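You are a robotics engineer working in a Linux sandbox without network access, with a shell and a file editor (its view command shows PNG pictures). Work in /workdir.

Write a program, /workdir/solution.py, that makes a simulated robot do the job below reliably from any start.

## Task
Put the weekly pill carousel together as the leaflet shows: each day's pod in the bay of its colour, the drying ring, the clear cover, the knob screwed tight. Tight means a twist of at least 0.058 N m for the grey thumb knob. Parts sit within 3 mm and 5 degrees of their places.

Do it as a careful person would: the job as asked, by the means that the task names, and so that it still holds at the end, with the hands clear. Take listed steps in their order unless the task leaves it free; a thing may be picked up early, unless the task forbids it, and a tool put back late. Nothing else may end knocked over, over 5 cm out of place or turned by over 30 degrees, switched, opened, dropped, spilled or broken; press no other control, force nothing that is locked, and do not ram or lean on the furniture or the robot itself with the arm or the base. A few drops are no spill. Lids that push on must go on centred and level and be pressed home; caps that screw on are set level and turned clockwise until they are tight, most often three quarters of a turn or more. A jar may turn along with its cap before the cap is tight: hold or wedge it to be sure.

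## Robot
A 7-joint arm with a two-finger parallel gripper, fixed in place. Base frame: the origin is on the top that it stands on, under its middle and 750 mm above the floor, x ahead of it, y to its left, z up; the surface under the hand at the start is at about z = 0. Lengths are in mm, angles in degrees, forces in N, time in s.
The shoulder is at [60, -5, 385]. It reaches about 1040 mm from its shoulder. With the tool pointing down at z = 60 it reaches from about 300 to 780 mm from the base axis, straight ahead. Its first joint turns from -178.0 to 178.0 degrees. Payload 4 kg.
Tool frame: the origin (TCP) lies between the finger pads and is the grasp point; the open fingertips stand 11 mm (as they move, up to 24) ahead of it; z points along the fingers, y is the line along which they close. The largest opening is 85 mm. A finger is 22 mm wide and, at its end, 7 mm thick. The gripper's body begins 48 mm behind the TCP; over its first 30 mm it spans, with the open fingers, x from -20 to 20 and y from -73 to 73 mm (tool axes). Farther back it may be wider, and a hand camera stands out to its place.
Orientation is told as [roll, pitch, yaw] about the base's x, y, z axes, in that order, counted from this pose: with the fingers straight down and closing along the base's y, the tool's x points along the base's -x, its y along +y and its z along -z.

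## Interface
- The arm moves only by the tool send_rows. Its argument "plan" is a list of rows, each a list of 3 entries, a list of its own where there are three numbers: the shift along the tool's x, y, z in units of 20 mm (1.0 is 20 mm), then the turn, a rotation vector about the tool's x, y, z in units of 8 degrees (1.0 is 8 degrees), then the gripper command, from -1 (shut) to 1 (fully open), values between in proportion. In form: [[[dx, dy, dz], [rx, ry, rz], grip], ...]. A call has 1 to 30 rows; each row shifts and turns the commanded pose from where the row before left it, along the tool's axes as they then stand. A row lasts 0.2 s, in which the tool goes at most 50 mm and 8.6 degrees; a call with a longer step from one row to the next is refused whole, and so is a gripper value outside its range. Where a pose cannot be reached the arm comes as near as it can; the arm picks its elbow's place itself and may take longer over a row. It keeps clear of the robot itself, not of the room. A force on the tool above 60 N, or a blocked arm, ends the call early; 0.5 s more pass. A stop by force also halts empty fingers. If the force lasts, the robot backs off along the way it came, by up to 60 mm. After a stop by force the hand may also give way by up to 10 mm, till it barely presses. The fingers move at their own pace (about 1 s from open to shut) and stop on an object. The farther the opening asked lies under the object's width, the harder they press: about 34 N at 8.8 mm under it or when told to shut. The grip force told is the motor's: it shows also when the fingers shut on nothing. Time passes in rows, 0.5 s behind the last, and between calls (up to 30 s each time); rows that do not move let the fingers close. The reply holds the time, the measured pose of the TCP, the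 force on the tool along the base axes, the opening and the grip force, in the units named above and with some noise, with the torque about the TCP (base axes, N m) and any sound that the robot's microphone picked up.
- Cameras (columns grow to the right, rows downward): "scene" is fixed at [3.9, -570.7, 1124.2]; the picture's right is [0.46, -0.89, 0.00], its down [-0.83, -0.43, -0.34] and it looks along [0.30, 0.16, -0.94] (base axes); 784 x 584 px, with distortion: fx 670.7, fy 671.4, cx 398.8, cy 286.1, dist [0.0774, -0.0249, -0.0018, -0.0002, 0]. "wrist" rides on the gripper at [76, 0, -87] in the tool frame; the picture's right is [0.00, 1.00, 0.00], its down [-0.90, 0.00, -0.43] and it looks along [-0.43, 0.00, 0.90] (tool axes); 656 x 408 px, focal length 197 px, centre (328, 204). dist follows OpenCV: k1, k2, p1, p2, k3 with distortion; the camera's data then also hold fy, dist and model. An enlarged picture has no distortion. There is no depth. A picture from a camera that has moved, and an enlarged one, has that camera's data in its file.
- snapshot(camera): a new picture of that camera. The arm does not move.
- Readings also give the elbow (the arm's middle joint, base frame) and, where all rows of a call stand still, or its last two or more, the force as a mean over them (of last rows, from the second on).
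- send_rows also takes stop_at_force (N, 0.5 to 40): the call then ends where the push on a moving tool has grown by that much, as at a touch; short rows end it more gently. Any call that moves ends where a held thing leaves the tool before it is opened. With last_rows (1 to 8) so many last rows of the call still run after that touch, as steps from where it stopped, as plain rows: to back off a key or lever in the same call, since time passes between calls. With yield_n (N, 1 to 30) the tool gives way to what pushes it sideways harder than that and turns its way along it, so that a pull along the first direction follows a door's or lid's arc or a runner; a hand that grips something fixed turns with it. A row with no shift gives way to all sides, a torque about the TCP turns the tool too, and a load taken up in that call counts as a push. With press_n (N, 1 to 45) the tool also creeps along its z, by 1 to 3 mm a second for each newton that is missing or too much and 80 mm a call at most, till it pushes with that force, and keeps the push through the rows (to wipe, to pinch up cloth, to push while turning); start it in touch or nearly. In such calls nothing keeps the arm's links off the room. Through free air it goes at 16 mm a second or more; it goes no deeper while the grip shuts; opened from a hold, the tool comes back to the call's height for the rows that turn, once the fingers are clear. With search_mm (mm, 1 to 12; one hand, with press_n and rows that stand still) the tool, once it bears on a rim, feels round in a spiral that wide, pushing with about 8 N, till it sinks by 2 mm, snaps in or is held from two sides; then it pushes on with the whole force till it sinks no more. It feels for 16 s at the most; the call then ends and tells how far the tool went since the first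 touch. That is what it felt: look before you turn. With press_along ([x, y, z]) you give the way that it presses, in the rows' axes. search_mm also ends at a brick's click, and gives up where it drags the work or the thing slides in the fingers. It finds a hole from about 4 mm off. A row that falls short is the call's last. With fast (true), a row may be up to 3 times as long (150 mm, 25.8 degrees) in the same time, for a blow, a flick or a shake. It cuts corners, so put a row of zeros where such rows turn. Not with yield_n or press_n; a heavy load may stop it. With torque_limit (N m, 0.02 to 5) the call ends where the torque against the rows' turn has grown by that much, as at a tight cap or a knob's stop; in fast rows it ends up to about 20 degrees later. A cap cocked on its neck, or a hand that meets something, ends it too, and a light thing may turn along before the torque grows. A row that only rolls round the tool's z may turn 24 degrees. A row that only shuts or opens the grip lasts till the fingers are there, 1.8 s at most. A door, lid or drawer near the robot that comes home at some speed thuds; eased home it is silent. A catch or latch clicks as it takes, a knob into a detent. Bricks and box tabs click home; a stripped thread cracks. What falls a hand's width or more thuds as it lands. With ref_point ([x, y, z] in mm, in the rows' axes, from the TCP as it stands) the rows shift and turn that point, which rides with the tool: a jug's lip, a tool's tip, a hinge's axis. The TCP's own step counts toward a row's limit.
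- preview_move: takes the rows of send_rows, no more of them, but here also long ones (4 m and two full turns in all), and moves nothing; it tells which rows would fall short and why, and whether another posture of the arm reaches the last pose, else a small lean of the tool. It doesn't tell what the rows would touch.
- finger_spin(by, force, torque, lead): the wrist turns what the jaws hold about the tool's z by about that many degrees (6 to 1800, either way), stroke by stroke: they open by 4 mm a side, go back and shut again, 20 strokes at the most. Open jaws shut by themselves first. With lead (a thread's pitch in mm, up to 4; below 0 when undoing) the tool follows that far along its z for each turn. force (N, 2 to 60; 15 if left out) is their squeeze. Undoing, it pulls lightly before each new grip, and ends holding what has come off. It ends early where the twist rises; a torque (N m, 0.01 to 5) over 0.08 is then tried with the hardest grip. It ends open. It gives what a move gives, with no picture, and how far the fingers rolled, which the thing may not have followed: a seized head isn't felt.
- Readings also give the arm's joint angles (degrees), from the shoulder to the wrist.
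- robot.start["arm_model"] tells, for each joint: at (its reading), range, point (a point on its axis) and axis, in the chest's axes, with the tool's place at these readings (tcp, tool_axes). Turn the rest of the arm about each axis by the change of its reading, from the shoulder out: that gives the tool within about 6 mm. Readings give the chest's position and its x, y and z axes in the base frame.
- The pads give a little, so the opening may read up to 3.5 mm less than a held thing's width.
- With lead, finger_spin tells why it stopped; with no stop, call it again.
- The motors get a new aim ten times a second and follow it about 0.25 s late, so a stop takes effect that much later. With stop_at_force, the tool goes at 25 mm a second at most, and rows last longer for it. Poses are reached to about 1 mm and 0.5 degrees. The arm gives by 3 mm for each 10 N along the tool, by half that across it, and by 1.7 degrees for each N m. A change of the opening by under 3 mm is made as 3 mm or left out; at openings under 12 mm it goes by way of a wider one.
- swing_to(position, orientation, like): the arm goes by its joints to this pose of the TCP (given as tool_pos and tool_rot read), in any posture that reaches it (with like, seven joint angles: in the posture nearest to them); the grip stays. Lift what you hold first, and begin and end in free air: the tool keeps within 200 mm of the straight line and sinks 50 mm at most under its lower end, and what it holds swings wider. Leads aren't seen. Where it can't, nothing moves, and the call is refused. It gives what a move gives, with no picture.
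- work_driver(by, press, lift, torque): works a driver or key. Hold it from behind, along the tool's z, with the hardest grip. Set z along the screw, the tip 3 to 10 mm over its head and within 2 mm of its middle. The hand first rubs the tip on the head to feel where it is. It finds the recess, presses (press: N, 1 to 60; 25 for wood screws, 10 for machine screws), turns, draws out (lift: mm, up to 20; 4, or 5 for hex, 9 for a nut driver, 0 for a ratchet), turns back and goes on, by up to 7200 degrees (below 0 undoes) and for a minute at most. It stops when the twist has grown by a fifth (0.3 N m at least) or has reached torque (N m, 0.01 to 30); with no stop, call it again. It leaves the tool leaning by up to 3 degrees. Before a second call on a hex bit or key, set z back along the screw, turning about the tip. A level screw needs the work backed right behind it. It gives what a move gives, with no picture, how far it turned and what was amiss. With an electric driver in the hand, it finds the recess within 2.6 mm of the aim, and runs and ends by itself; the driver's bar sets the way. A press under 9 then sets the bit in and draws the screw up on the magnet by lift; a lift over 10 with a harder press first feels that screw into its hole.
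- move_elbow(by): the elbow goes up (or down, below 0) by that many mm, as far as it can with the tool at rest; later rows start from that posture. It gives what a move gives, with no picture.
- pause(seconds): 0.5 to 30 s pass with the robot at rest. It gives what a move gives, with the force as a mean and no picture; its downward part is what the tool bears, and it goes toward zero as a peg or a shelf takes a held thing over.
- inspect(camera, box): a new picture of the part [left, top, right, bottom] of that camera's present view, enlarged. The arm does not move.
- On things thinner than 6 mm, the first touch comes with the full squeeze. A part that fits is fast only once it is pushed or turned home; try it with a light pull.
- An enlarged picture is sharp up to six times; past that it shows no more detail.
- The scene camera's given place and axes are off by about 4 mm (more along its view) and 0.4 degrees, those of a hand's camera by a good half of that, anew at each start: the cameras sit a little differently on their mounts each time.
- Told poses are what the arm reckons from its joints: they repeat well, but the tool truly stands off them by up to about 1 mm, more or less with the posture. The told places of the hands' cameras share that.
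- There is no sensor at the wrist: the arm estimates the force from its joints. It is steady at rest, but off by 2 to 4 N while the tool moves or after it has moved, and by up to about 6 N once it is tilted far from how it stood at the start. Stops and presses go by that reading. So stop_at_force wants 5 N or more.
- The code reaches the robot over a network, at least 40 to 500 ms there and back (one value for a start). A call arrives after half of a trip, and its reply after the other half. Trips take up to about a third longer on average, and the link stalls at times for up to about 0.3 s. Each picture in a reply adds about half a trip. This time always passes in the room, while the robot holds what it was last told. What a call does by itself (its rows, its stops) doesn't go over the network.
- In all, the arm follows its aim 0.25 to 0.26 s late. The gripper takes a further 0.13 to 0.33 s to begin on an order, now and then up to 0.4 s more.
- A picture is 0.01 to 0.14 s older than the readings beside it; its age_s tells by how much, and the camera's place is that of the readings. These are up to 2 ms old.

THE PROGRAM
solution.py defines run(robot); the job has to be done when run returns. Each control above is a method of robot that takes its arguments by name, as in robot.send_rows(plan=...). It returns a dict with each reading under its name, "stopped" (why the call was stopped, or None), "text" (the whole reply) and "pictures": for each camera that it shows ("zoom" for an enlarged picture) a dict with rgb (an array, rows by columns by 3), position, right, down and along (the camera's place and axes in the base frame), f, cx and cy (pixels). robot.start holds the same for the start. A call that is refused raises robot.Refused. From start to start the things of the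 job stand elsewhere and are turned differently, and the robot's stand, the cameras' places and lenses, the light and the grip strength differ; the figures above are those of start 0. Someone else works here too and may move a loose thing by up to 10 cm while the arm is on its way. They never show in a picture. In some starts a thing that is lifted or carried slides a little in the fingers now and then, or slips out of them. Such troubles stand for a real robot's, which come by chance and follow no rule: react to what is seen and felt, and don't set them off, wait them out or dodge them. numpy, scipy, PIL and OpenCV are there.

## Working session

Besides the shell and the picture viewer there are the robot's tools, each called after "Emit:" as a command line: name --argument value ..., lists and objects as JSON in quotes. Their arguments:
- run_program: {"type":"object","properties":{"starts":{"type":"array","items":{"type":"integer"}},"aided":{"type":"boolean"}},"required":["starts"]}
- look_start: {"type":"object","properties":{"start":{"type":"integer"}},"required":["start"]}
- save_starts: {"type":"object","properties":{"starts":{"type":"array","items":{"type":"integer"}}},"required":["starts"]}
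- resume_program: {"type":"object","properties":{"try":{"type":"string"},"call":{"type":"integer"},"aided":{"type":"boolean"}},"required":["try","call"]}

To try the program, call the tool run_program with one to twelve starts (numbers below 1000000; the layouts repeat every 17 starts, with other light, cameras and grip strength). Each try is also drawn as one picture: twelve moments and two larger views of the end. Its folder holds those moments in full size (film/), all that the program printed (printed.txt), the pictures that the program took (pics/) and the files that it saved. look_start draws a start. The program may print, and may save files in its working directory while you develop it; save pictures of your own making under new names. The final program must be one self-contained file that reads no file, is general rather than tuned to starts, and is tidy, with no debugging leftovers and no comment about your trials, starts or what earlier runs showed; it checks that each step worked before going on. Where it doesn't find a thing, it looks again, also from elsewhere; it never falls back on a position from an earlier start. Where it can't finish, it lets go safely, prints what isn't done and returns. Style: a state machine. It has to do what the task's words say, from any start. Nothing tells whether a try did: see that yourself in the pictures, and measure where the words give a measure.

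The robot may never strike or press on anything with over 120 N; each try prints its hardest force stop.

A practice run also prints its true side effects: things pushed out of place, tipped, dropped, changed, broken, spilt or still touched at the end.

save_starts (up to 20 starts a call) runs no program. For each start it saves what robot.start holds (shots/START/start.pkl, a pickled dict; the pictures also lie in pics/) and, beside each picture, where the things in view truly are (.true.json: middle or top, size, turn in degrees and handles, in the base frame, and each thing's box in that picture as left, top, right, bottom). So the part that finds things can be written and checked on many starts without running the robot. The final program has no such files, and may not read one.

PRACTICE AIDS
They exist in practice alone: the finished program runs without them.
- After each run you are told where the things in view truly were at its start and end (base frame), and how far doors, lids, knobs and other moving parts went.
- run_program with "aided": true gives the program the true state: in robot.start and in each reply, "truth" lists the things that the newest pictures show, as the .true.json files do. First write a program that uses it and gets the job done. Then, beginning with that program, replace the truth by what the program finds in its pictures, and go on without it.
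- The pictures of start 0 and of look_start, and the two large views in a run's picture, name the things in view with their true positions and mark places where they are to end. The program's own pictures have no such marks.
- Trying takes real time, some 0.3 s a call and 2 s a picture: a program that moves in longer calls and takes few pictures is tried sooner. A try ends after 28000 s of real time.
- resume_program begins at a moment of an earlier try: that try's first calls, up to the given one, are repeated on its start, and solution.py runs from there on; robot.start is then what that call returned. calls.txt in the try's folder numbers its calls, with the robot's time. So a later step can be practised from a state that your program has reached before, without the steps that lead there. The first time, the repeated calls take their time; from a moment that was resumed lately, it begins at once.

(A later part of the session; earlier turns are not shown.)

View /workdir/v/a.png

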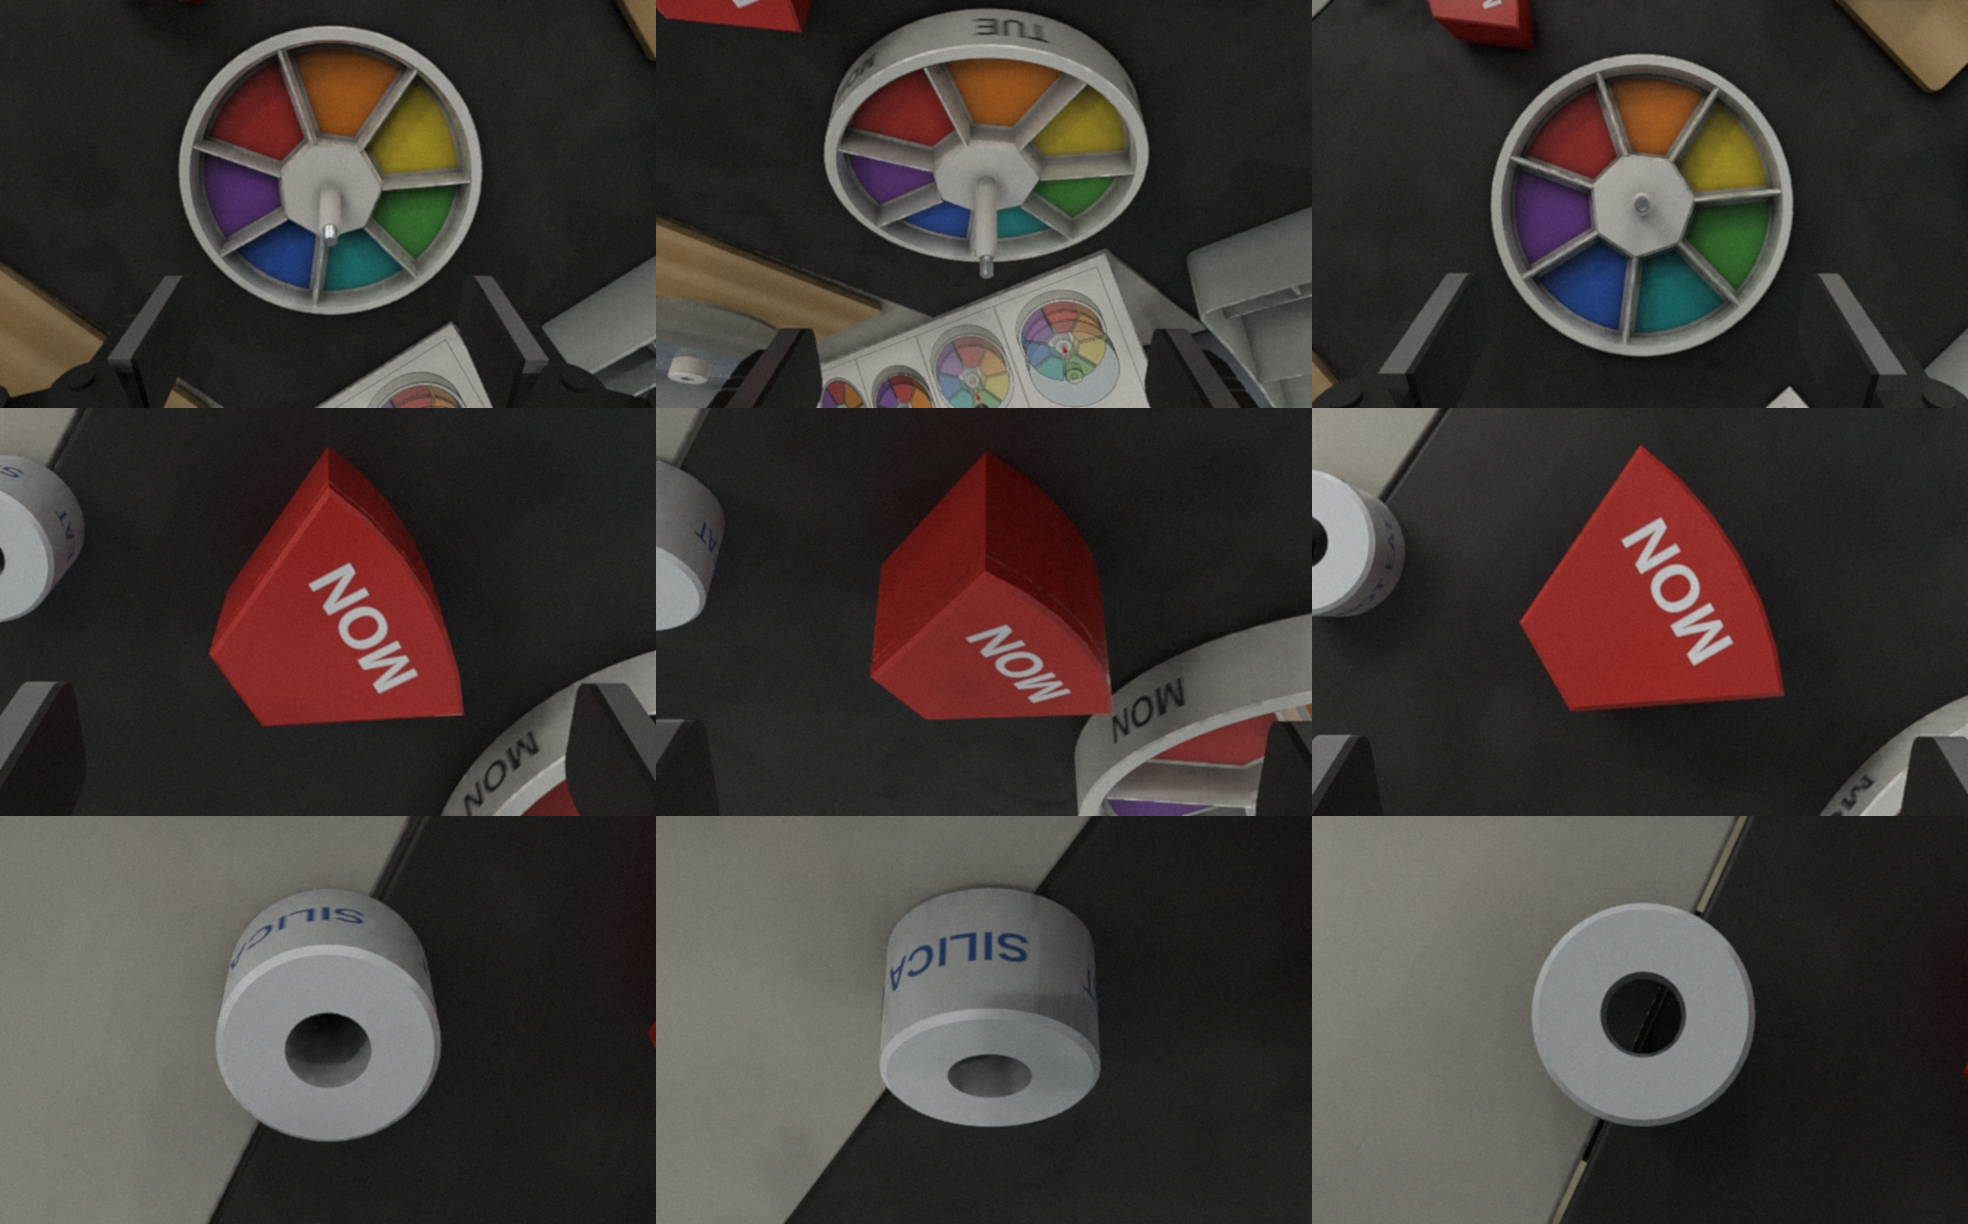

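View /workdir/v/b.png

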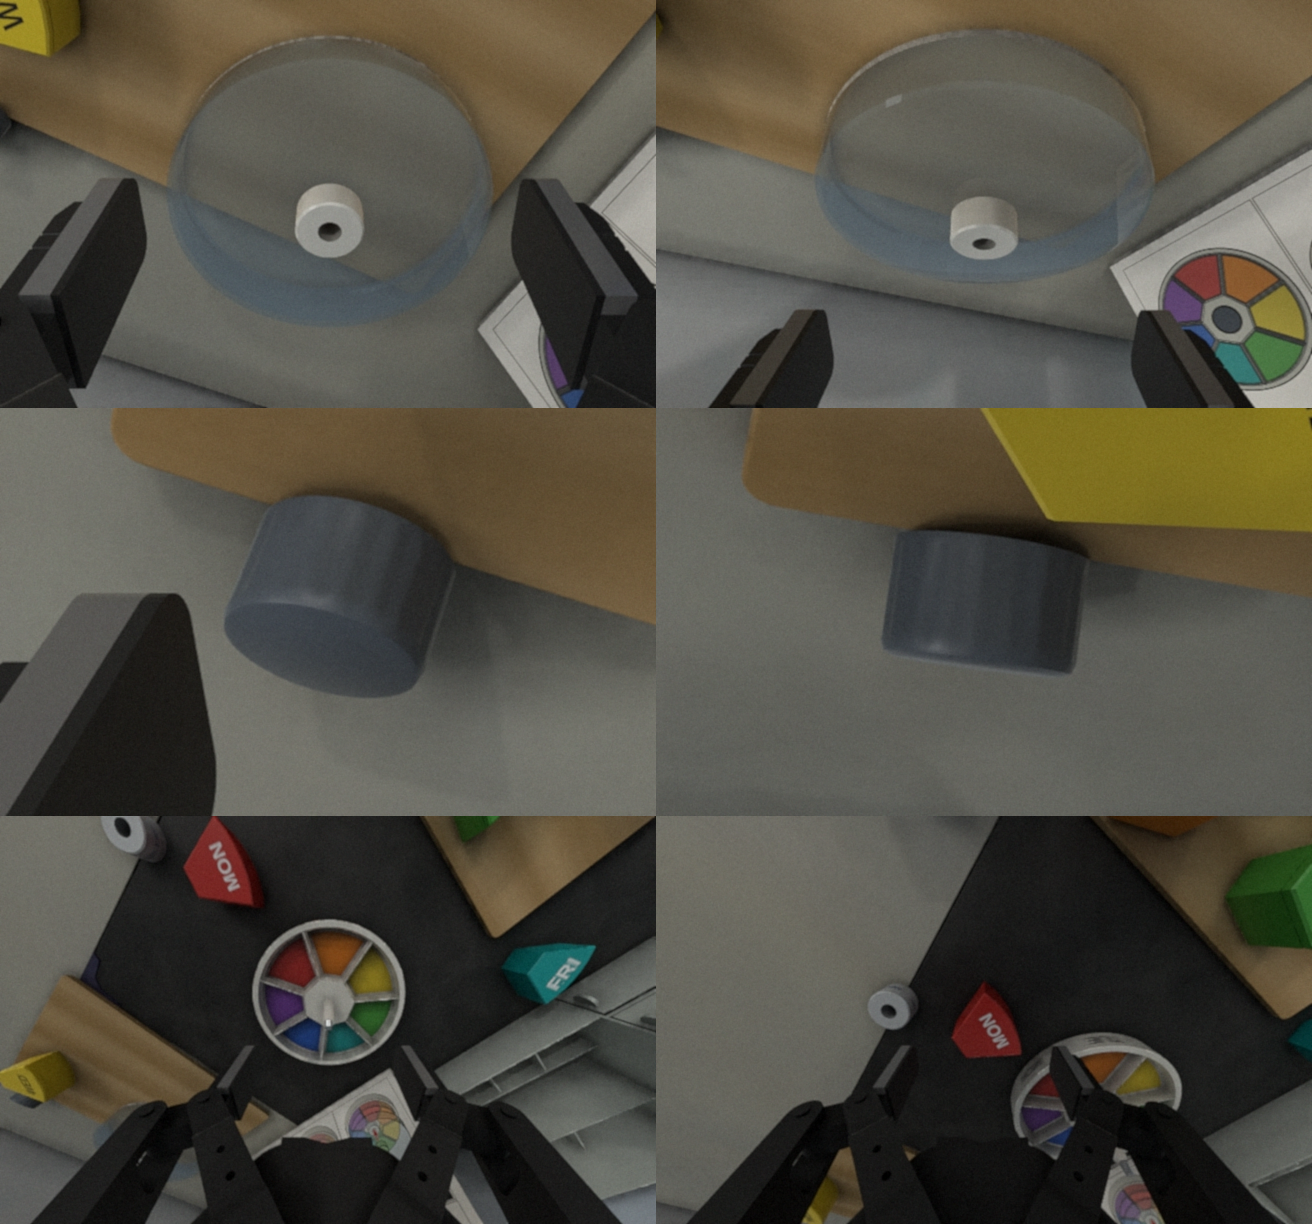

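```bash
cd /workdir; cat > dev/t_kin.py <<'EOF'
import pickle,numpy as np,json
from scipy.spatial.transform import Rotation as Rot
np.set_printoptions(precision=2,suppress=True,linewidth=170)
for s in [0,1,5]:
    d=pickle.load(open(f'shots/{s}/start.pkl','rb'));m=d['arm_model']
    P=np.array(m['point']+[m['tcp']])+d['chest position'];A=np.array(m['axis']);T=np.array(m['tool_axes'])
    for i in range(7):
        R=Rot.from_rotvec(-np.radians(m['at'][i])*A[i]/np.linalg.norm(A[i])).as_matrix()
        P[i+1:]=(P[i+1:]-P[i])@R.T+P[i];A[i+1:]=A[i+1:]@R.T;T=T@R.T
    print(P.T,'\n',A.T,'\n',T)
for s in range(17):
    a={t['name']:t for t in json.load(open(f'shots/{s}/pics/000_scene.true.json'))['things']}
    for t in json.load(open(f'shots/{s}/pics/000_wrist.true.json'))['things']:
        if t['name'] not in a and 'drawer' not in t['name'] and 'board' not in t['name']: print(s,t['name'],t['centre'],t.get('size'),t.get('yaw'),t.get('tilt'))
EOF
python3 dev/t_kin.py
```

```text
[[  59.9    59.93   59.91   59.89   59.86   59.78   59.8    59.75]
 [   0.     -5.4   -11.75   -5.46    1.01    1.11    1.36    1.33]
 [ 256.5   384.8   595.21  805.53 1013.95 1119.9  1287.4  1429.4 ]] 
 [[ 0.  0.  0.  0.  0. -0.  0.]
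 [ 0.  1.  0.  1. -0.  1.  0.]
 [ 1.  0. -1.  0. -1.  0. -1.]] 
 [[-1. -0. -0.]
 [ 0. -1. -0.]
 [-0. -0.  1.]]
[[  60.     60.03   59.95   59.97   59.99   60.     59.94   59.84]
 [   0.     -5.39  -11.78   -5.34    1.01    1.2     1.37    1.44]
 [ 256.5   384.8   595.24  805.6  1013.97 1119.95 1287.35 1429.45]] 
 [[ 0.  0.  0.  0.  0.  0.  0.]
 [ 0.  1.  0.  1. -0.  1. -0.]
 [ 1.  0. -1. -0. -1. -0. -1.]] 
 [[-1.  0. -0.]
 [-0. -1.  0.]
 [-0.  0.  1.]]
[[  60.1    60.13   60.11   60.11   60.21   60.24   60.26   60.31]
 [   0.     -5.39  -11.73   -5.32    1.04    1.22    1.36    1.38]
 [ 256.4   384.7   595.12  805.51 1013.91 1119.86 1287.26 1429.36]] 
 [[ 0. -0. -0.  0. -0.  0. -0.]
 [ 0.  1. -0.  1. -0.  1. -0.]
 [ 1.  0. -1. -0. -1. -0. -1.]] 
 [[-1.  0.  0.]
 [-0. -1.  0.]
 [ 0.  0.  1.]]
```

View /workdir/runs/002_start0/film.png

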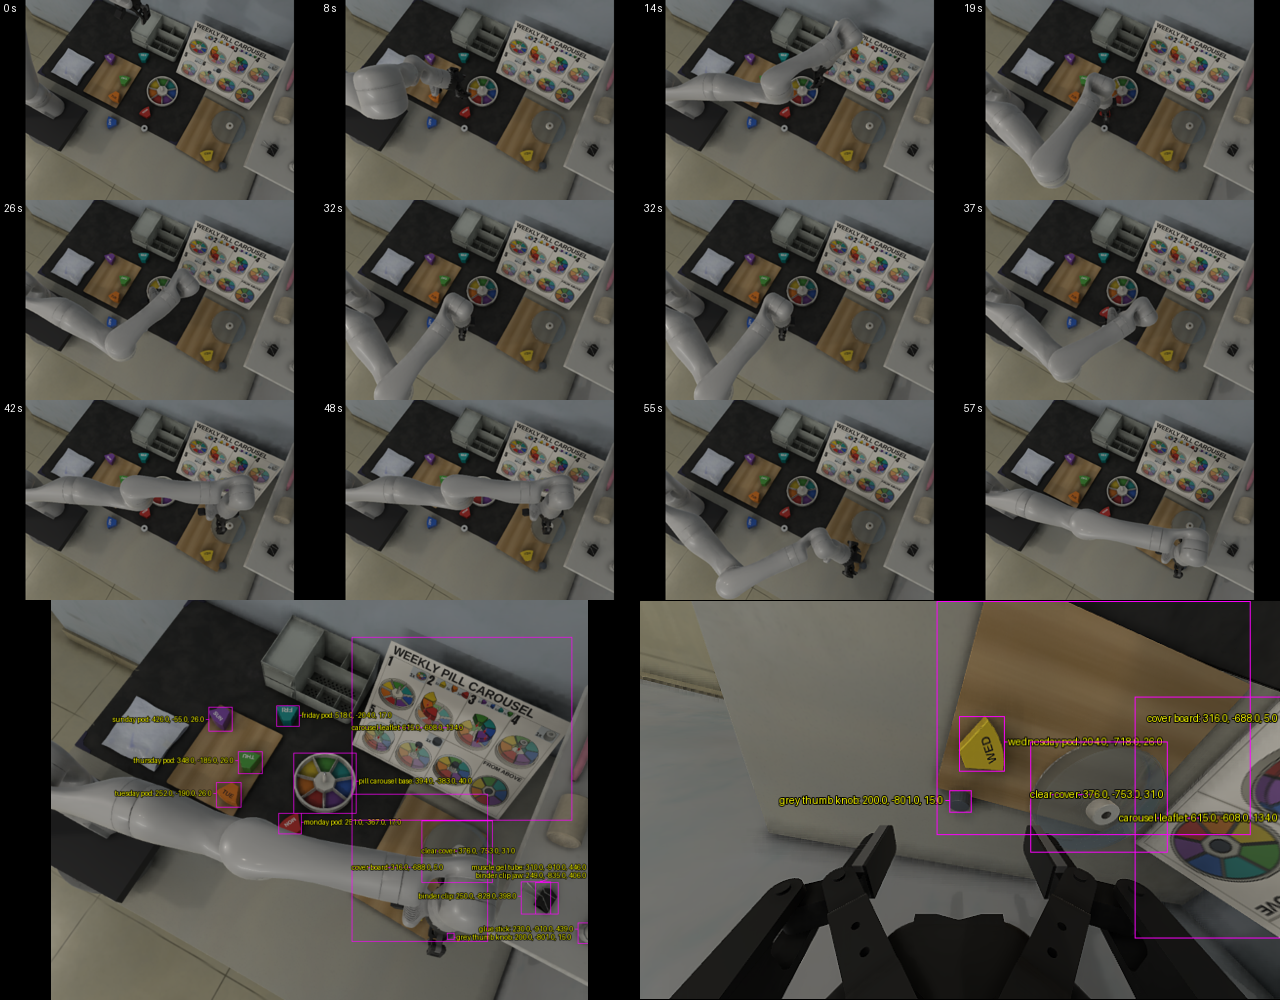

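```bash
cd /workdir; cat > dev/common.py <<'EOF'
import pickle,numpy as np,json,cv2
from scipy.spatial.transform import Rotation as Rot
np.set_printoptions(precision=2,suppress=True,linewidth=170)
ROOM={}
for s in (1,4,5,8,9,10,12,14,15): ROOM[s]=(330,663,0)
for s in (0,6): ROOM[s]=(663,-230,-90)
for s in (2,3,7): ROOM[s]=(737.5,200.5,-45)
ROOM[11]=(663,270,-90);ROOM[13]=(613,-380,-90);ROOM[16]=(663,-330,-90)
def Rz(a): return Rot.from_euler('z',a,degrees=True).as_matrix()
def start(s): return pickle.load(open(f'/workdir/shots/{s}/start.pkl','rb'))
def truth(s):
    a={}
    for c in ('scene','wrist'):
        a.update({t['name']:t for t in json.load(open(f'/workdir/shots/{s}/pics/000_{c}.true.json'))['things']})
    return a
def proj(c,P):
    d=np.asarray(P,float)-c['position'];z=d@c['along'];z=np.where(z>1,z,np.nan)
    x=d@c['right']/z;y=d@c['down']/z
    if 'dist' in c:
        k1,k2,p1,p2,k3=c['dist'];r=x*x+y*y;g=1+k1*r+k2*r*r+k3*r**3
        x,y=x*g+2*p1*x*y+p2*(r+2*x*x),y*g+p1*(r+2*y*y)+2*p2*x*y
        x=np.where(r<3,x,np.nan)
    return np.nan_to_num(np.stack([c['cx']+c['f']*x,c['cy']+c.get('fy',c['f'])*y],-1),nan=-9)
def ortho(c,T,z,x0,x1,y0,y1,res,grid=100):
    X,Y=np.meshgrid(np.arange(x0,x1,res),np.arange(y1,y0,-res))
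    P=np.stack([X,Y,X*0+z],-1)@Rz(T[2]).T+[T[0],T[1],0]
    u=proj(c,P).astype(np.float32)
    im=cv2.remap(np.ascontiguousarray(c['rgb'][:,:,::-1]),u[...,0],u[...,1],cv2.INTER_LINEAR)
    im=(255*(im/255.)**.7).astype(np.uint8)
    if grid:
        for x in range(int(np.ceil(x0/grid)*grid),int(x1),grid):
            i=int((x-x0)/res);im[::4,i]=(0,255,255);cv2.putText(im,str(x),(i+2,10),0,.35,(0,255,255))
        for y in range(int(np.ceil(y0/grid)*grid)+grid,int(y1),grid):
            i=int((y1-y)/res);im[i,::4]=(0,255,255);cv2.putText(im,str(y),(2,i-2),0,.35,(0,255,255))
    return im
EOF
cat > dev/t1.py <<'EOF'
from common import *
for s in range(17):
    c=start(s)['pictures'];print(s,c['scene'].get('model'),c['scene'].get('dist'),c['wrist'].get('dist'),end='; ')
a=[ortho(start(s)['pictures']['scene'],ROOM[s],0,-700,800,-900,200,2) for s in (6,11,14)]
a.append(ortho(start(14)['pictures']['scene'],ROOM[14],390,-700,800,-900,200,2))
cv2.imwrite('/workdir/v/a.png',np.vstack([np.hstack(a[:2]),np.hstack(a[2:])]))
a=[ortho(start(s)['pictures']['scene'],(0,0,0),100,-250,250,-250,300,1,50) for s in (14,11,8)]
cv2.imwrite('/workdir/v/b.png',np.hstack(a))
EOF
cd dev; python3 t1.py
```

```text
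0 radial [ 0.08 -0.02 -0.   -0.    0.  ] None; 1 radial [ 0.08 -0.02 -0.   -0.    0.  ] None; 2 radial [ 0.08 -0.02 -0.   -0.    0.  ] None; 3 radial [ 0.08 -0.02 -0.   -0.    0.  ] None; 4 radial [ 0.08 -0.02 -0.   -0.    0.  ] None; 5 radial [ 0.08 -0.02 -0.   -0.    0.  ] None; 6 radial [ 0.08 -0.02 -0.   -0.    0.  ] None; 7 radial [ 0.08 -0.02 -0.   -0.    0.  ] None; 8 radial [ 0.08 -0.02 -0.   -0.    0.  ] None; 9 radial [ 0.08 -0.02 -0.   -0.    0.  ] None; 10 radial [ 0.08 -0.02 -0.   -0.    0.  ] None; 11 radial [ 0.08 -0.02 -0.   -0.    0.  ] None; 12 radial [ 0.08 -0.02 -0.   -0.    0.  ] None; 13 radial [ 0.08 -0.02 -0.   -0.    0.  ] None; 14 radial [ 0.08 -0.02 -0.   -0.    0.  ] None; 15 radial [ 0.08 -0.02 -0.   -0.    0.  ] None; 16 radial [ 0.08 -0.02 -0.   -0.    0.  ] None; 
```

View /workdir/v/a.png

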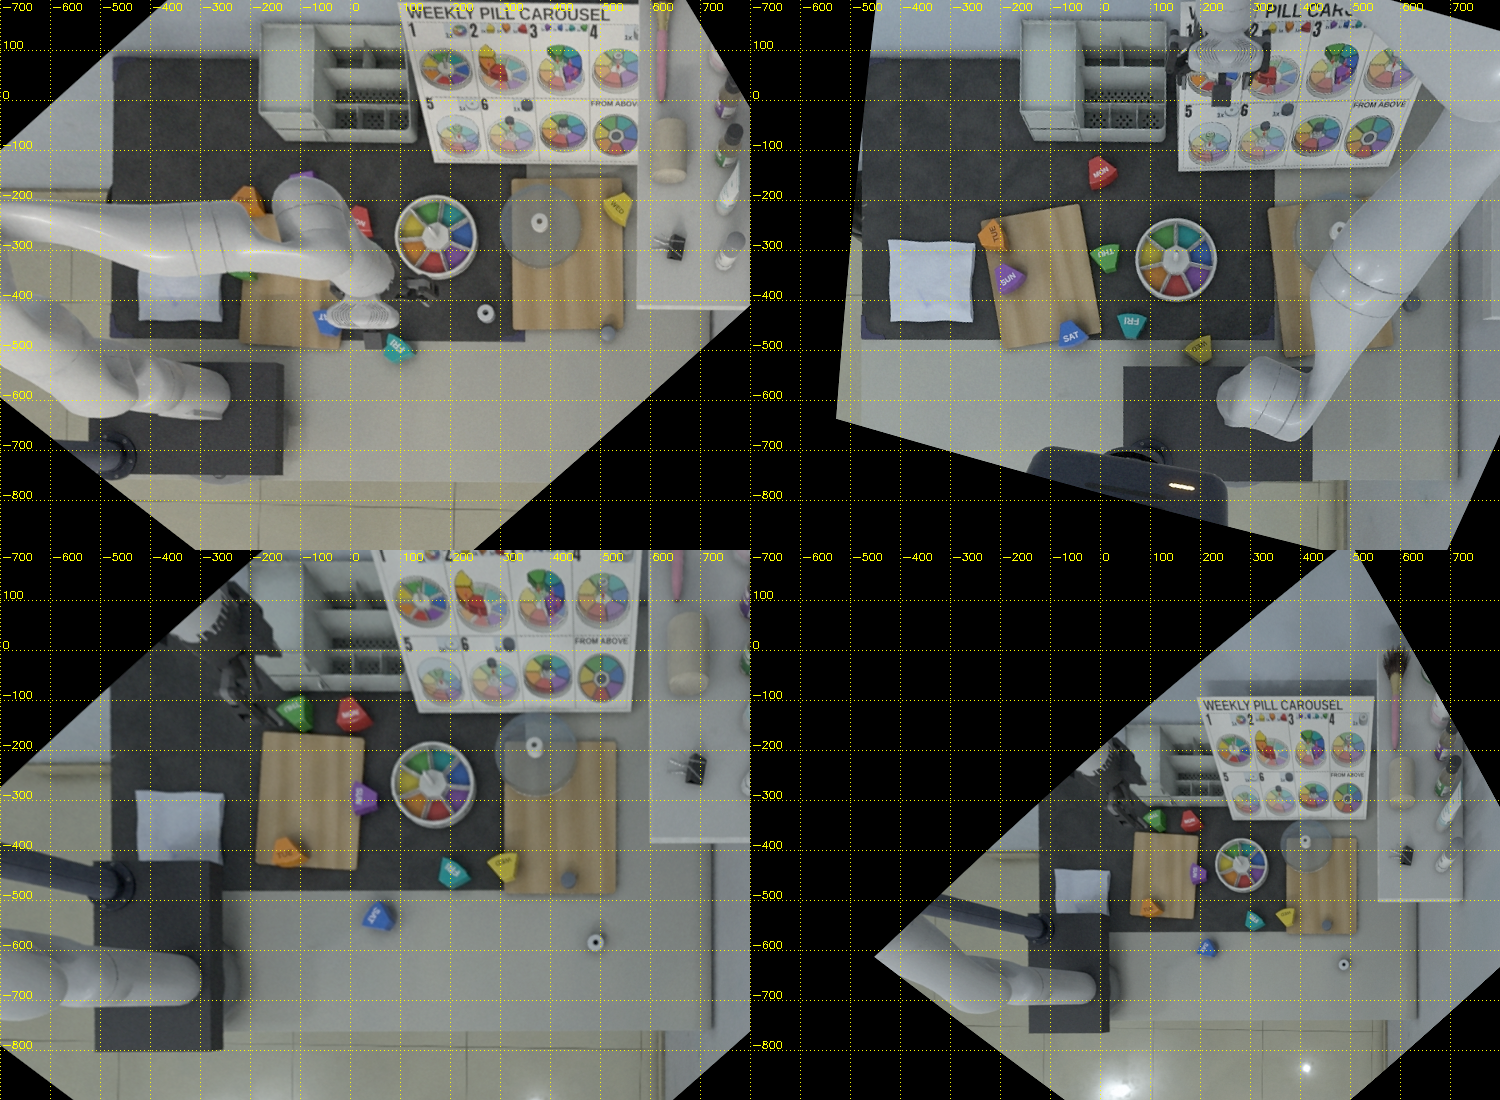

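View /workdir/v/b.png

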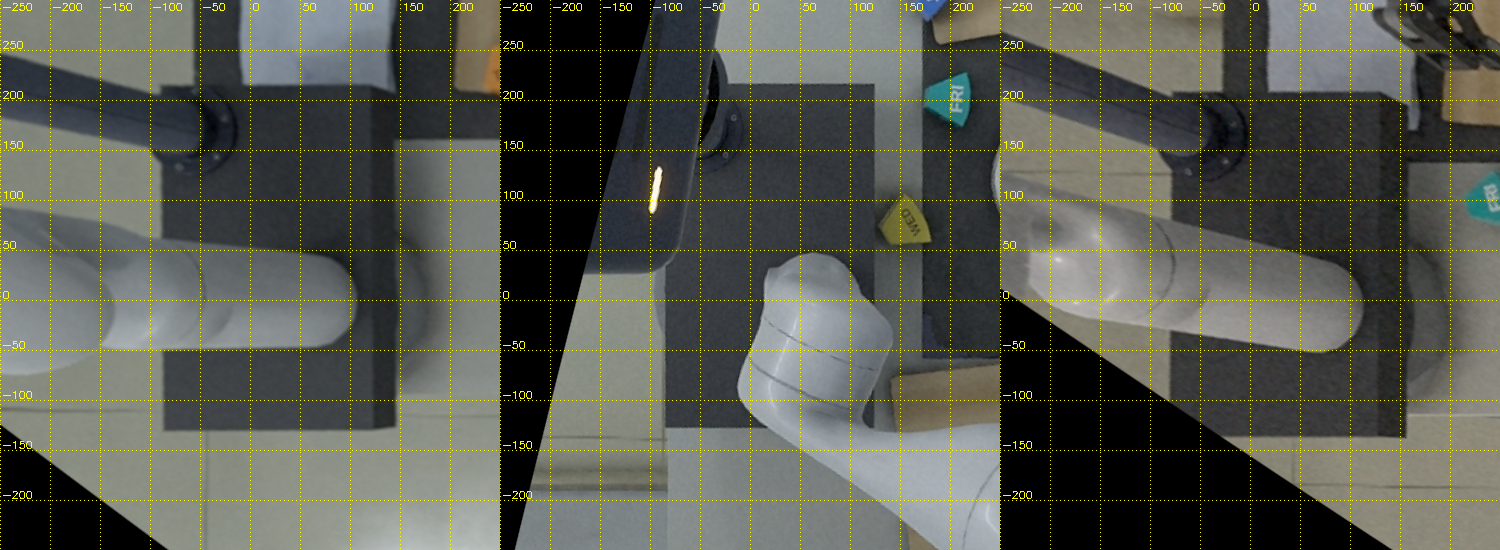

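```bash
cd /workdir; mkdir -p parts; cat > parts/10_geom.py <<'EOF'
import itertools
from dataclasses import dataclass, field

import cv2
import numpy as np
from scipy.ndimage import map_coordinates
from scipy.optimize import least_squares
from scipy.spatial.transform import Rotation

# ----------------------------------------------------------------------------
# Poses: 4 x 4 matrices, lengths in mm, angles in degrees
# ----------------------------------------------------------------------------

X, Y, Z = np.eye(3)
FINGERS_DOWN = np.diag([-1.0, 1.0, -1.0])


def unit(v):
    v = np.asarray(v, float)
    return v / np.maximum(np.linalg.norm(v, axis=-1, keepdims=True), 1e-12)


def turn(axis, degrees):
    """Rotation matrix (or a stack of them) about a unit axis."""
    a = np.radians(degrees)[..., None, None]
    k = np.cross(np.eye(3), axis)
    return np.eye(3) + np.sin(a) * k + (1 - np.cos(a)) * (k @ k)


def pose(rotation=np.eye(3), position=(0, 0, 0)):
    rotation, position = np.asarray(rotation, float), np.asarray(position, float)
    T = np.zeros(np.broadcast_shapes(rotation.shape[:-2], position.shape[:-1]) + (4, 4))
    T[..., :3, :3], T[..., :3, 3], T[..., 3, 3] = rotation, position, 1
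    return T


def shift(v):
    return pose(position=v)


def inverse(T):
    return np.linalg.inv(T)


def apply(T, points):
    return np.asarray(points, float) @ T[:3, :3].T + T[:3, 3]


def nudge(step):
    """Pose from a shift (mm) and a rotation vector (degrees)."""
    return pose(cv2.Rodrigues(np.radians(step[3:6]))[0], step[:3])


def rotation_vector(R):
    return Rotation.from_matrix(R).as_rotvec(degrees=True)


def angle_between(a, b):
    return np.degrees(np.arccos(np.clip(np.sum(unit(a) * unit(b), axis=-1), -1, 1)))


def heading(v):
    return np.degrees(np.arctan2(v[..., 1], v[..., 0]))


def compass(degrees):
    a = np.radians(degrees)
    return np.stack([np.cos(a), np.sin(a), 0 * a], axis=-1)


def align(a, b):
    """Smallest rotation that takes direction a to direction b."""
    axis = np.cross(a, b)
    if np.linalg.norm(axis) < 1e-9:
        axis = np.cross(a, [0.6, 0.64, 0.48])
    return turn(unit(axis), angle_between(a, b))


def gap(A, B):
    """Distance and angle between two poses."""
    return (np.linalg.norm(A[:3, 3] - B[:3, 3]),
            np.linalg.norm(rotation_vector(A[:3, :3].T @ B[:3, :3])))


EOF
cat > parts/20_kin.py <<'EOF'
# ----------------------------------------------------------------------------
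# Kinematics
# ----------------------------------------------------------------------------

class Kinematics:
    """The seven-joint arm, worked out for many postures at once."""

    SHOULDER, ELBOW, WRIST = 1, 3, 5

    def __init__(self, start):
        model = start["arm_model"]
        chest = pose(np.transpose(start["chest axes"]), start["chest position"])
        points = apply(chest, model["point"] + [model["tcp"]])
        axes = unit(np.array(model["axis"] + model["tool_axes"]) @ chest[:3, :3].T)
        for i, reading in enumerate(model["at"]):
            back = turn(axes[i], -reading)
            points[i + 1:] = (points[i + 1:] - points[i]) @ back.T + points[i]
            axes[i + 1:] = axes[i + 1:] @ back.T
        self.points, self.axes = points, axes[:7]
        self.tool_axes = Rotation.from_matrix(axes[7:].T).as_matrix()
        self.low, self.high = np.transpose(model["range"])
        self.shoulder = np.array([*points[0, :2], points[1, 2]])
        self.upper, self.fore, self.hand = np.diff(points[[1, 3, 5, 7], 2])

    def forward(self, q):
        """Tool poses, joint points and joint axes for postures q (n x 7)."""
        q = np.atleast_2d(q)
        R = np.tile(np.eye(3), (len(q), 1, 1))
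        points, axes = [np.tile(self.points[0], (len(q), 1))], []
        for i in range(7):
            axes.append(R @ self.axes[i])
            R = R @ turn(self.axes[i], q[:, i])
            points.append(points[-1] + R @ (self.points[i + 1] - self.points[i]))
        return pose(R @ self.tool_axes, points[7]), np.stack(points[:7], 1), np.stack(axes, 1)

    def follow(self, q, goals, rounds=4):
        """Postures near q that reach the goals, and whether they do."""
        q = np.array(np.broadcast_to(q, (len(goals), 7)), float)
        for last in [False] * rounds + [True]:
            T, points, axes = self.forward(q)
            twist = 0.5 * np.cross(T[:, :3, :3], goals[:, :3, :3], axis=1).sum(2)
            error = np.hstack([goals[:, :3, 3] - T[:, :3, 3], 300 * twist])
            if last:
                break
            J = np.concatenate([np.cross(axes, T[:, None, :3, 3] - points), 300 * axes], 2)
            step = J @ np.linalg.solve(J.transpose(0, 2, 1) @ J + 30 * np.eye(6), error[..., None])
            q += np.clip(np.degrees(step[..., 0]), -20, 20)
        return q, (np.linalg.norm(error, axis=1) < 1.5) & (self.slack(q) > 0)

    def slack(self, q):
        """Degrees left to the nearest joint limit; a straight elbow counts as a limit."""
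        reserve = np.array([3, 3, 3, 10, 3, 3, 3])
        return np.minimum(q - self.low - reserve, self.high - 3 - q).min(-1)

    def solve(self, goals, swivel, flip):
        """Postures with the elbow swivelled from upright by that angle; flip picks the wrist's branch."""
        reach = goals[:, :3, 3] - self.hand * goals[:, :3, 2] - self.shoulder
        d = np.linalg.norm(reach, axis=1, keepdims=True)
        line = reach / d
        side = unit(np.cross(Z, line))
        s = np.radians(swivel)[:, None]
        ahead = np.clip((self.upper ** 2 - self.fore ** 2 + d ** 2) / (2 * d), 0, 0.998 * self.upper)
        upper = ahead * line + np.sqrt(self.upper ** 2 - ahead ** 2) * (
            np.cos(s) * np.cross(line, side) + np.sin(s) * side)
        q = np.zeros((len(goals), 7))
        R = np.tile(np.eye(3), (len(goals), 1, 1))
        for i, link in ((0, upper), (2, reach - upper), (4, goals[:, :3, 2])):
            local = np.einsum("nji,nj->ni", R, link)
            way = np.where(flip, -1, 1) if i == 4 else np.ones(len(goals))
            q[:, i] = heading(local * way[:, None]) * np.sign(self.axes[i, 2])
            q[:, i + 1] = angle_between(local, Z) * way
            R = R @ turn(self.axes[i], q[:, i]) @ turn(self.axes[i + 1], q[:, i + 1])
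        rest = R.transpose(0, 2, 1) @ goals[:, :3, :3] @ self.tool_axes.T
        q[:, 6] = heading(rest[:, :, 0]) * np.sign(self.axes[6, 2])
        hopeful = (d[:, 0] < self.upper + self.fore) & (self.slack(q) > -4)
        reached = np.zeros(len(goals), bool)
        if hopeful.any():
            q[hopeful], reached[hopeful] = self.follow(q[hopeful], goals[hopeful], 3)
        return q, reached


EOF
cat > dev/exp_base.py <<'EOF'
import pickle,time
np.set_printoptions(precision=2,suppress=True,linewidth=170)
def rpy2R(r): return Rotation.from_euler('xyz',r,degrees=True).as_matrix()@FINGERS_DOWN
def R2rpy(R): return Rotation.from_matrix(R@FINGERS_DOWN).as_euler('xyz',degrees=True)
class A:
    def __init__(s,robot):
        s.r=robot; s.last=robot.start; s.grip=1.0; s.k=Kinematics(robot.start)
    @property
    def T(s): return pose(rpy2R(s.last['tool_rot']),s.last['tool_pos'])
    @property
    def q(s): return np.array(s.last['joint angles'])
    def swing(s,T,sw=None,verbose=True):
        sws=np.array([0,15,-15,30,-30,45,-45.]*2) if sw is None else np.array([sw,sw],float)
        fl=np.arange(len(sws))>=len(sws)//2
        q,ok=s.k.solve(np.tile(T,(len(sws),1,1)),sws,fl)
        c=np.abs(sws)+.5*np.abs(q[:,4])+1e6*~ok
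        if not ok.any(): print('no ik',T[:3,3]); return False
        q=q[c.argmin()];t=s.last['clock'];q0=s.q;t0=time.time()
        try: s.last=s.r.swing_to(position=T[:3,3].tolist(),orientation=R2rpy(T[:3,:3]).tolist(),like=q.tolist())
        except s.r.Refused as e: print('refused',e,q); return False
        if verbose: print('swing dq',np.abs(q-q0).max().round(),'t',round(s.last['clock']-t,1),round(time.time()-t0,1),'qerr',s.q-q,'gap',np.array(gap(T,s.T)),s.last['stopped'])
        return True
    def rows(s,T,step=20):
        D=inverse(s.T)@T; rv=rotation_vector(D[:3,:3])
        n=int(max(1,np.ceil(np.linalg.norm(D[:3,3])/step),np.ceil(np.linalg.norm(rv)/8)))
        return [[(nudge(np.r_[0,0,0,rv*i/n])[:3,:3].T@D[:3,3]/n/20).tolist(),(rv/n/8).tolist(),s.grip] for i in range(n)]
    def move(s,T,step=20,**kw):
        s.last=s.r.send_rows(plan=s.rows(T,step),**kw)
        return s.last
    def setgrip(s,w):
        s.grip=float(np.clip(w/42.5-1,-1,1))
        s.last=s.r.send_rows(plan=[[[0,0,0],[0,0,0],s.grip]])
        return s.last
    def zoom(s,P,rad,cam='wrist'):
        c=s.r.snapshot(camera=cam)['pictures'][cam]
        d=np.asarray(P,float)-c['position'];z=d@c['along']
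        u=[c['cx']+c['f']*(d@c['right'])/z,c['cy']+c['f']*(d@c['down'])/z];r=rad*c['f']/z
        z=s.r.inspect(camera=cam,box=[int(u[0]-r),int(u[1]-r),int(u[0]+r),int(u[1]+r)])
        return dict(T=s.T,q=s.q,width=s.last['width'],full=c,zoom=z['pictures']['zoom'],truth=z.get('truth'))
CAM=np.array([76,0,-87.])
def look_pose(P,dist,az,lean,yaw):
    """camera at dist from P, leaning toward az"""
    R=turn(compass(az+90.),lean)@turn(Z,yaw)@turn(Y,25.5)@FINGERS_DOWN
    c=np.array(P)+turn(compass(az+90.),lean)@Z*dist
    return pose(R,c-R@CAM)
EOF
cat parts/10_geom.py parts/20_kin.py dev/exp_base.py - > solution.py <<'EOF'
def run(robot):
    a=A(robot);out=[]
    c=robot.start['pictures']['scene']
    P=np.array([430,0,300.])
    d=unit(c['position']-P)
    z=unit(-Z-d*(d@-Z))
    R=np.c_[-d,np.cross(z,-d),z]
    a.swing(pose(R,P)); print(a.last['text'])
    for w in (85,60,46,30,0):
        a.setgrip(w);print(w,a.last['width'],a.last['finger_force'],a.last['tool_pos'],a.q)
        out.append(a.zoom(P-z*50,100,'scene'))
    a.setgrip(46)
    out.append(a.zoom(P-z*150,220,'scene'))
    a.swing(pose(R@turn(Z,90.),P))
    out.append(a.zoom(P-z*50,100,'scene'))
    out.append(a.zoom(P-z*150,220,'scene'))
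    pickle.dump(out,open('out.pkl','wb'))
    for sw in (0,30,-30,60,0):
        T=pose(FINGERS_DOWN,[450,50,160])
        a.swing(T,sw);print(a.q)
        a.move(shift([0,0,-80])@T);print(' down',a.q,a.last['tool_pos'],a.last['contact_force'],a.last['torque'])
        a.move(T);print(' up',a.q,a.last['tool_pos'],a.last['contact_force'],a.last['torque'])
    for i in range(4):
        a.last=robot.send_rows(plan=[[[0,0,0],[0,0,0],a.grip]]);print('zero',a.last['tool_pos'],a.last['tool_rot'],a.q)
    for i in range(6):
        a.last=robot.send_rows(plan=[[[0.015,0,0],[0,0,0],a.grip]]);print('.3',a.last['tool_pos'],a.last['tool_rot'])
    for i in range(6):
        a.last=robot.send_rows(plan=[[[0,-0.015,0],[0,0,0],a.grip]]);print('.3',a.last['tool_pos'],a.last['tool_rot'])
    for i in range(4):
        a.move(T);print('corr',a.last['tool_pos'],a.last['tool_rot'])
    a.swing(pose(turn(Z,-30.)@FINGERS_DOWN,[450,50,160]))
    a.swing(pose(turn(Z,50.)@FINGERS_DOWN,[450,50,160]))
EOF
```

```text
(no output)
```

Emit:
run_program --starts '[1]'

```text
start 1: the program ran to its end; ended at 119 s after 59 calls; force stops 0; side effects: none; picture: runs/003_start1/film.png
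truly, at the start (base frame, mm): pill carousel base middle [464.0, 352.0, 40.0], turned 0.0 degrees; monday pod middle [105.0, 386.0, 22.0], turned 179.0 degrees; tuesday pod middle [314.0, 261.0, 26.0], turned 119.0 degrees; wednesday pod middle [563.0, 82.0, 17.0], turned 48.0 degrees; thursday pod middle [109.0, 309.0, 23.0], turned -177.0 degrees; friday pod middle [301.0, 516.0, 17.0], turned -128.0 degrees; saturday pod middle [397.0, 124.0, 17.0], turned 147.0 degrees; sunday pod middle [198.0, 529.0, 17.0], turned 5.0 degrees; drying ring middle [506.0, 175.0, 12.0], turned 146.0 degrees; clear cover middle [805.0, 377.0, 31.0], turned -110.0 degrees; grey thumb knob middle [767.0, 161.0, 18.0], turned 169.0 degrees; pod board middle [220.0, 335.0, 5.0], turned 0.0 degrees; upper organiser drawer middle [248.0, 660.0, 67.0], slid to 0.0 (shut 0.0, open 130.0); desk organiser middle [330.0, 663.0, 55.0], turned 0.0 degrees; lower organiser drawer middle [248.0, 659.0, 17.0], slid to 1.5 (shut 0.0, open 130.0)
truly, at the end (base frame, mm): pill carousel base middle [464.0, 352.0, 40.0], turned 0.0 degrees; monday pod middle [105.0, 386.0, 22.0], turned 179.0 degrees; tuesday pod middle [314.0, 261.0, 26.0], turned 119.0 degrees; wednesday pod middle [563.0, 82.0, 17.0], turned 48.0 degrees; thursday pod middle [109.0, 309.0, 23.0], turned -177.0 degrees; friday pod middle [301.0, 516.0, 17.0], turned -128.0 degrees; saturday pod middle [397.0, 124.0, 17.0], turned 147.0 degrees; sunday pod middle [198.0, 529.0, 17.0], turned 5.0 degrees; drying ring middle [506.0, 175.0, 12.0], turned 146.0 degrees; clear cover middle [805.0, 377.0, 31.0], turned -110.0 degrees; grey thumb knob middle [767.0, 161.0, 18.0], turned 169.0 degrees; pod board middle [220.0, 335.0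, 5.0], turned 0.0 degrees
truly, parts that move: upper organiser drawer slides from 0 (shut) to 130 (open) mm: 0 at the start, 0 to 0 on the way, 0 at the end; lower organiser drawer slides from 0 (shut) to 130 (open) mm: 1.5 at the start, 1.5 to 1.5 on the way, 1.5 at the end
.7  -44.8   43.3 -143.7]
 down [  32.4   49.1   36.8  118.4  -57.7   32.4 -133.3] [450.0, 49.7, 80.0] [-0.4, -0.5, 0.2] [-0.01, 0.0, 0.09]
 up [  39.9   40.2   47.9  117.   -44.9   42.8 -143.6] [450.0, 50.2, 160.8] [1.1, -0.8, 0.5] [0.13, 0.34, -0.11]
swing dq 273.0 t 14.6 6.4 qerr [-0.44  0.49 -0.64 -0.35  0.3   0.65 -0.12] gap [0.77 0.2 ] None
[-24.5  43.5 -47.1 114.   46.6  43.8 129. ]
 down [-17.4  51.2 -36.  116.4  58.5  32.4 119. ] [449.7, 50.8, 79.9] [0.3, 0.3, 0.5] [-0.06, 0.21, 0.04]
 up [-24.5  43.  -47.  114.6  46.9  43.2 128.6] [449.7, 49.7, 160.6] [0.4, 0.9, 0.1] [-0.19, 0.23, -0.26]
swing dq 253.0 t 13.6 5.5 qerr [-0.38 -1.5  -1.89 -0.01  1.19 -2.05 -1.13] gap [0.62 0.17] None
[  53.    57.3   76.5  117.2  -64.3   65.  -125.6]
 down [  49.    65.6   67.4  118.7  -76.7   59.7 -119. ] [449.7, 50.1, 79.8] [-0.4, 0.2, 1.0] [-0.05, 0.14, -0.07]
 up [  52.9   56.9   76.5  117.4  -64.5   64.7 -125.3] [450.3, 49.9, 160.9] [-0.5, 0.3, 1.5] [0.05, 0.06, -0.26]
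no ik [450.  50. 160.]
[  52.9   56.9   76.5  117.4  -64.5   64.7 -125.3]
 down [  48.8   65.4   67.1  119.1  -77.3   59.2 -118.3] [449.6, 49.7, 78.9] [-0.6, 0.1, 1.5] [0.11, 0.01, -0.06]
 up [  52.8   56.9   76.1  117.   -64.    64.9 -125.5] [450.0, 50.9, 160.8] [1.5, -0.9, -0.1] [0.09, 0.42, -0.18]
zero [449.9, 50.8, 160.1] [0.1, 0.2, 0.4] [  52.7   57.    76.1  117.   -64.    64.9 -125.5]
zero [449.9, 50.8, 160.1] [0.1, 0.2, 0.4] [  52.7   57.    76.1  117.   -64.    64.9 -125.5]
zero [449.9, 50.8, 160.1] [0.1, 0.2, 0.4] [  52.7   57.    76.1  117.   -64.    64.9 -125.5]
zero [449.9, 50.8, 160.1] [0.1, 0.2, 0.4] [  52.7   57.    76.1  117.   -64.    64.9 -125.5]
.3 [449.9, 50.8, 160.1] [0.1, 0.2, 0.4]
.3 [449.9, 50.8, 160.1] [0.1, 0.2, 0.4]
.3 [449.9, 50.8, 160.1] [0.1, 0.2, 0.4]
.3 [449.0, 50.8, 160.2] [0.1, 0.2, 0.4]
.3 [449.0, 50.8, 160.2] [0.1, 0.2, 0.4]
.3 [449.0, 50.8, 160.2] [0.1, 0.2, 0.4]
.3 [449.1, 49.9, 160.1] [0.1, 0.2, 0.4]
.3 [449.0, 50.0, 160.2] [0.1, 0.2, 0.4]
.3 [449.0, 50.0, 160.1] [0.1, 0.2, 0.4]
.3 [449.0, 50.0, 160.2] [0.1, 0.2, 0.4]
.3 [448.9, 48.6, 160.0] [0.1, 0.2, 0.4]
.3 [448.9, 48.7, 160.0] [0.1, 0.2, 0.4]
corr [450.1, 49.6, 160.2] [0.1, -0.3, -0.1]
corr [450.0, 49.7, 160.2] [0.1, 0.2, -0.1]
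corr [449.9, 50.9, 159.8] [0.1, 0.2, -0.1]
corr [449.9, 49.5, 159.8] [-0.4, -0.3, -0.1]
swing dq 269.0 t 14.2 5.9 qerr [-3.    0.19 -3.89 -0.04  3.58  0.05 -3.37] gap [0.64 0.3 ] None
swing dq 277.0 t 14.6 6.3 qerr [ 1.78 -0.11  2.41  0.15 -2.12 -0.14  2.14] gap [0.45 0.22] None
```

```bash
cd /workdir; head -27 runs/003_start1/printed.txt | cut -c1-200 | grep -v chest; cat > dev/t2.py <<'EOF'
from common import *
o=pickle.load(open('/workdir/runs/003_start1/out.pkl','rb'))
def plane(v,ax,h,z0,z1,res,grid):
    A,Zz=np.meshgrid(np.arange(-h,h,res),np.arange(z0,z1,res))
    P=np.zeros(A.shape+(3,));P[...,ax]=A;P[...,2]=Zz
    u=proj(v['zoom'],P@v['T'][:3,:3].T+v['T'][:3,3]).astype(np.float32)
    im=cv2.remap(np.ascontiguousarray(v['zoom']['rgb'][:,:,::-1]),u[...,0],u[...,1],cv2.INTER_LINEAR)
    im=(255*(im/255.)**.55).astype(np.uint8)
    for x in range(-h,h,grid):
        i=int((x+h)/res);im[::4,i]=(0,255,255);cv2.putText(im,str(x),(i+2,10),0,.35,(0,0,255))
    for y in range(z0+grid,z1,grid):
        i=int((y-z0)/res);im[i,::4]=(0,255,255);cv2.putText(im,str(y),(2,i-2),0,.35,(0,0,255))
    return im
a=[plane(o[i],1,100,-140,60,.4,20) for i in (0,1,2,3)]+[plane(o[6],0,100,-140,60,.4,20),plane(o[7],0,200,-350,50,.8,50)]
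cv2.imwrite('/workdir/v/a.png',np.vstack([np.hstack(a[:3]),np.hstack(a[3:])]))
EOF
cd dev; python3 t2.py
```

```text
swing dq 90.0 t 5.3 2.3 qerr [ 0.35 -0.08  0.55  0.06 -0.15 -0.19  0.32] gap [0.22 0.14] None
clock: 5.3
tool_pos: [430.0, 0.1, 300.2]
tool_rot: [0.0, -39.8, -93.3]
contact_force: [0.5, 0.4, -0.6]
torque: [-0.1, 0.49, -0.16]
width: 85.0
finger_force: 0.1
joint angles: [27.6, 28.6, 0.6, 104.8, 35.0, 72.9, 41.1]
elbow: [241.0, 88.9, 754.0]
85 85.0 0.0 [430.0, 0.2, 300.2] [ 27.6  28.6   0.6 104.8  34.9  72.9  41.1]
60 60.5 0.0 [430.0, 0.2, 300.1] [ 27.6  28.6   0.6 104.8  34.9  72.9  41.1]
46 46.5 0.1 [430.0, 0.2, 300.1] [ 27.6  28.6   0.6 104.8  35.   72.9  41.1]
30 30.4 0.0 [430.0, 0.2, 300.1] [ 27.6  28.6   0.6 104.8  34.9  72.9  41.1]
0 0.0 20.9 [430.0, 0.2, 300.1] [ 27.6  28.6   0.6 104.8  35.   72.9  41.1]
swing dq 90.0 t 5.8 2.3 qerr [ 0.04 -0.17  0.15  0.03 -0.15 -0.09  0.43] gap [0.37 0.22] None
no ik [450.  50. 160.]
[ 27.3  28.5   0.2 104.8  35.   73.  -48.8]
 down [  22.7   45.6   21.8  117.8  -39.7   23.7 -150.1] [451.0, 49.1, 79.0] [1.0, 0.8, 0.8] [-0.19, 0.25, -0.01]
 up [  29.8   35.5   32.1  116.7  -31.6   36.2 -156.6] [449.6, 49.9, 160.8] [-0.1, 0.2, -0.7] [-0.01, 0.14, -0.14]
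swing dq 16.0 t 1.6 0.7 qerr [-0.29 -0.   -0.11 -0.09  0.05  0.21 -0.04] gap [0.17 0.25] None
[  39.6   40.4   47.9  116.7  -44.8   43.3 -143.7]
 down [  32.4   49.1   36.8  118.4  -57.7   32.4 -133.3] [450.0, 49.7, 80.0] [-0.4, -0.5, 0.2] [-0.01, 0.0, 0.09]
 up [  39.9   40.2   47.9  117.   -44.9   42.8 -143.6] [450.0, 50.2, 160.8] [1.1, -0.8, 0.5] [0.13, 0.34, -0.11]
swing dq 273.0 t 14.6 6.4 qerr [-0.44  0.49 -0.64 -0.35  0.3   0.65 -0.12] gap [0.77 0.2 ] None
```

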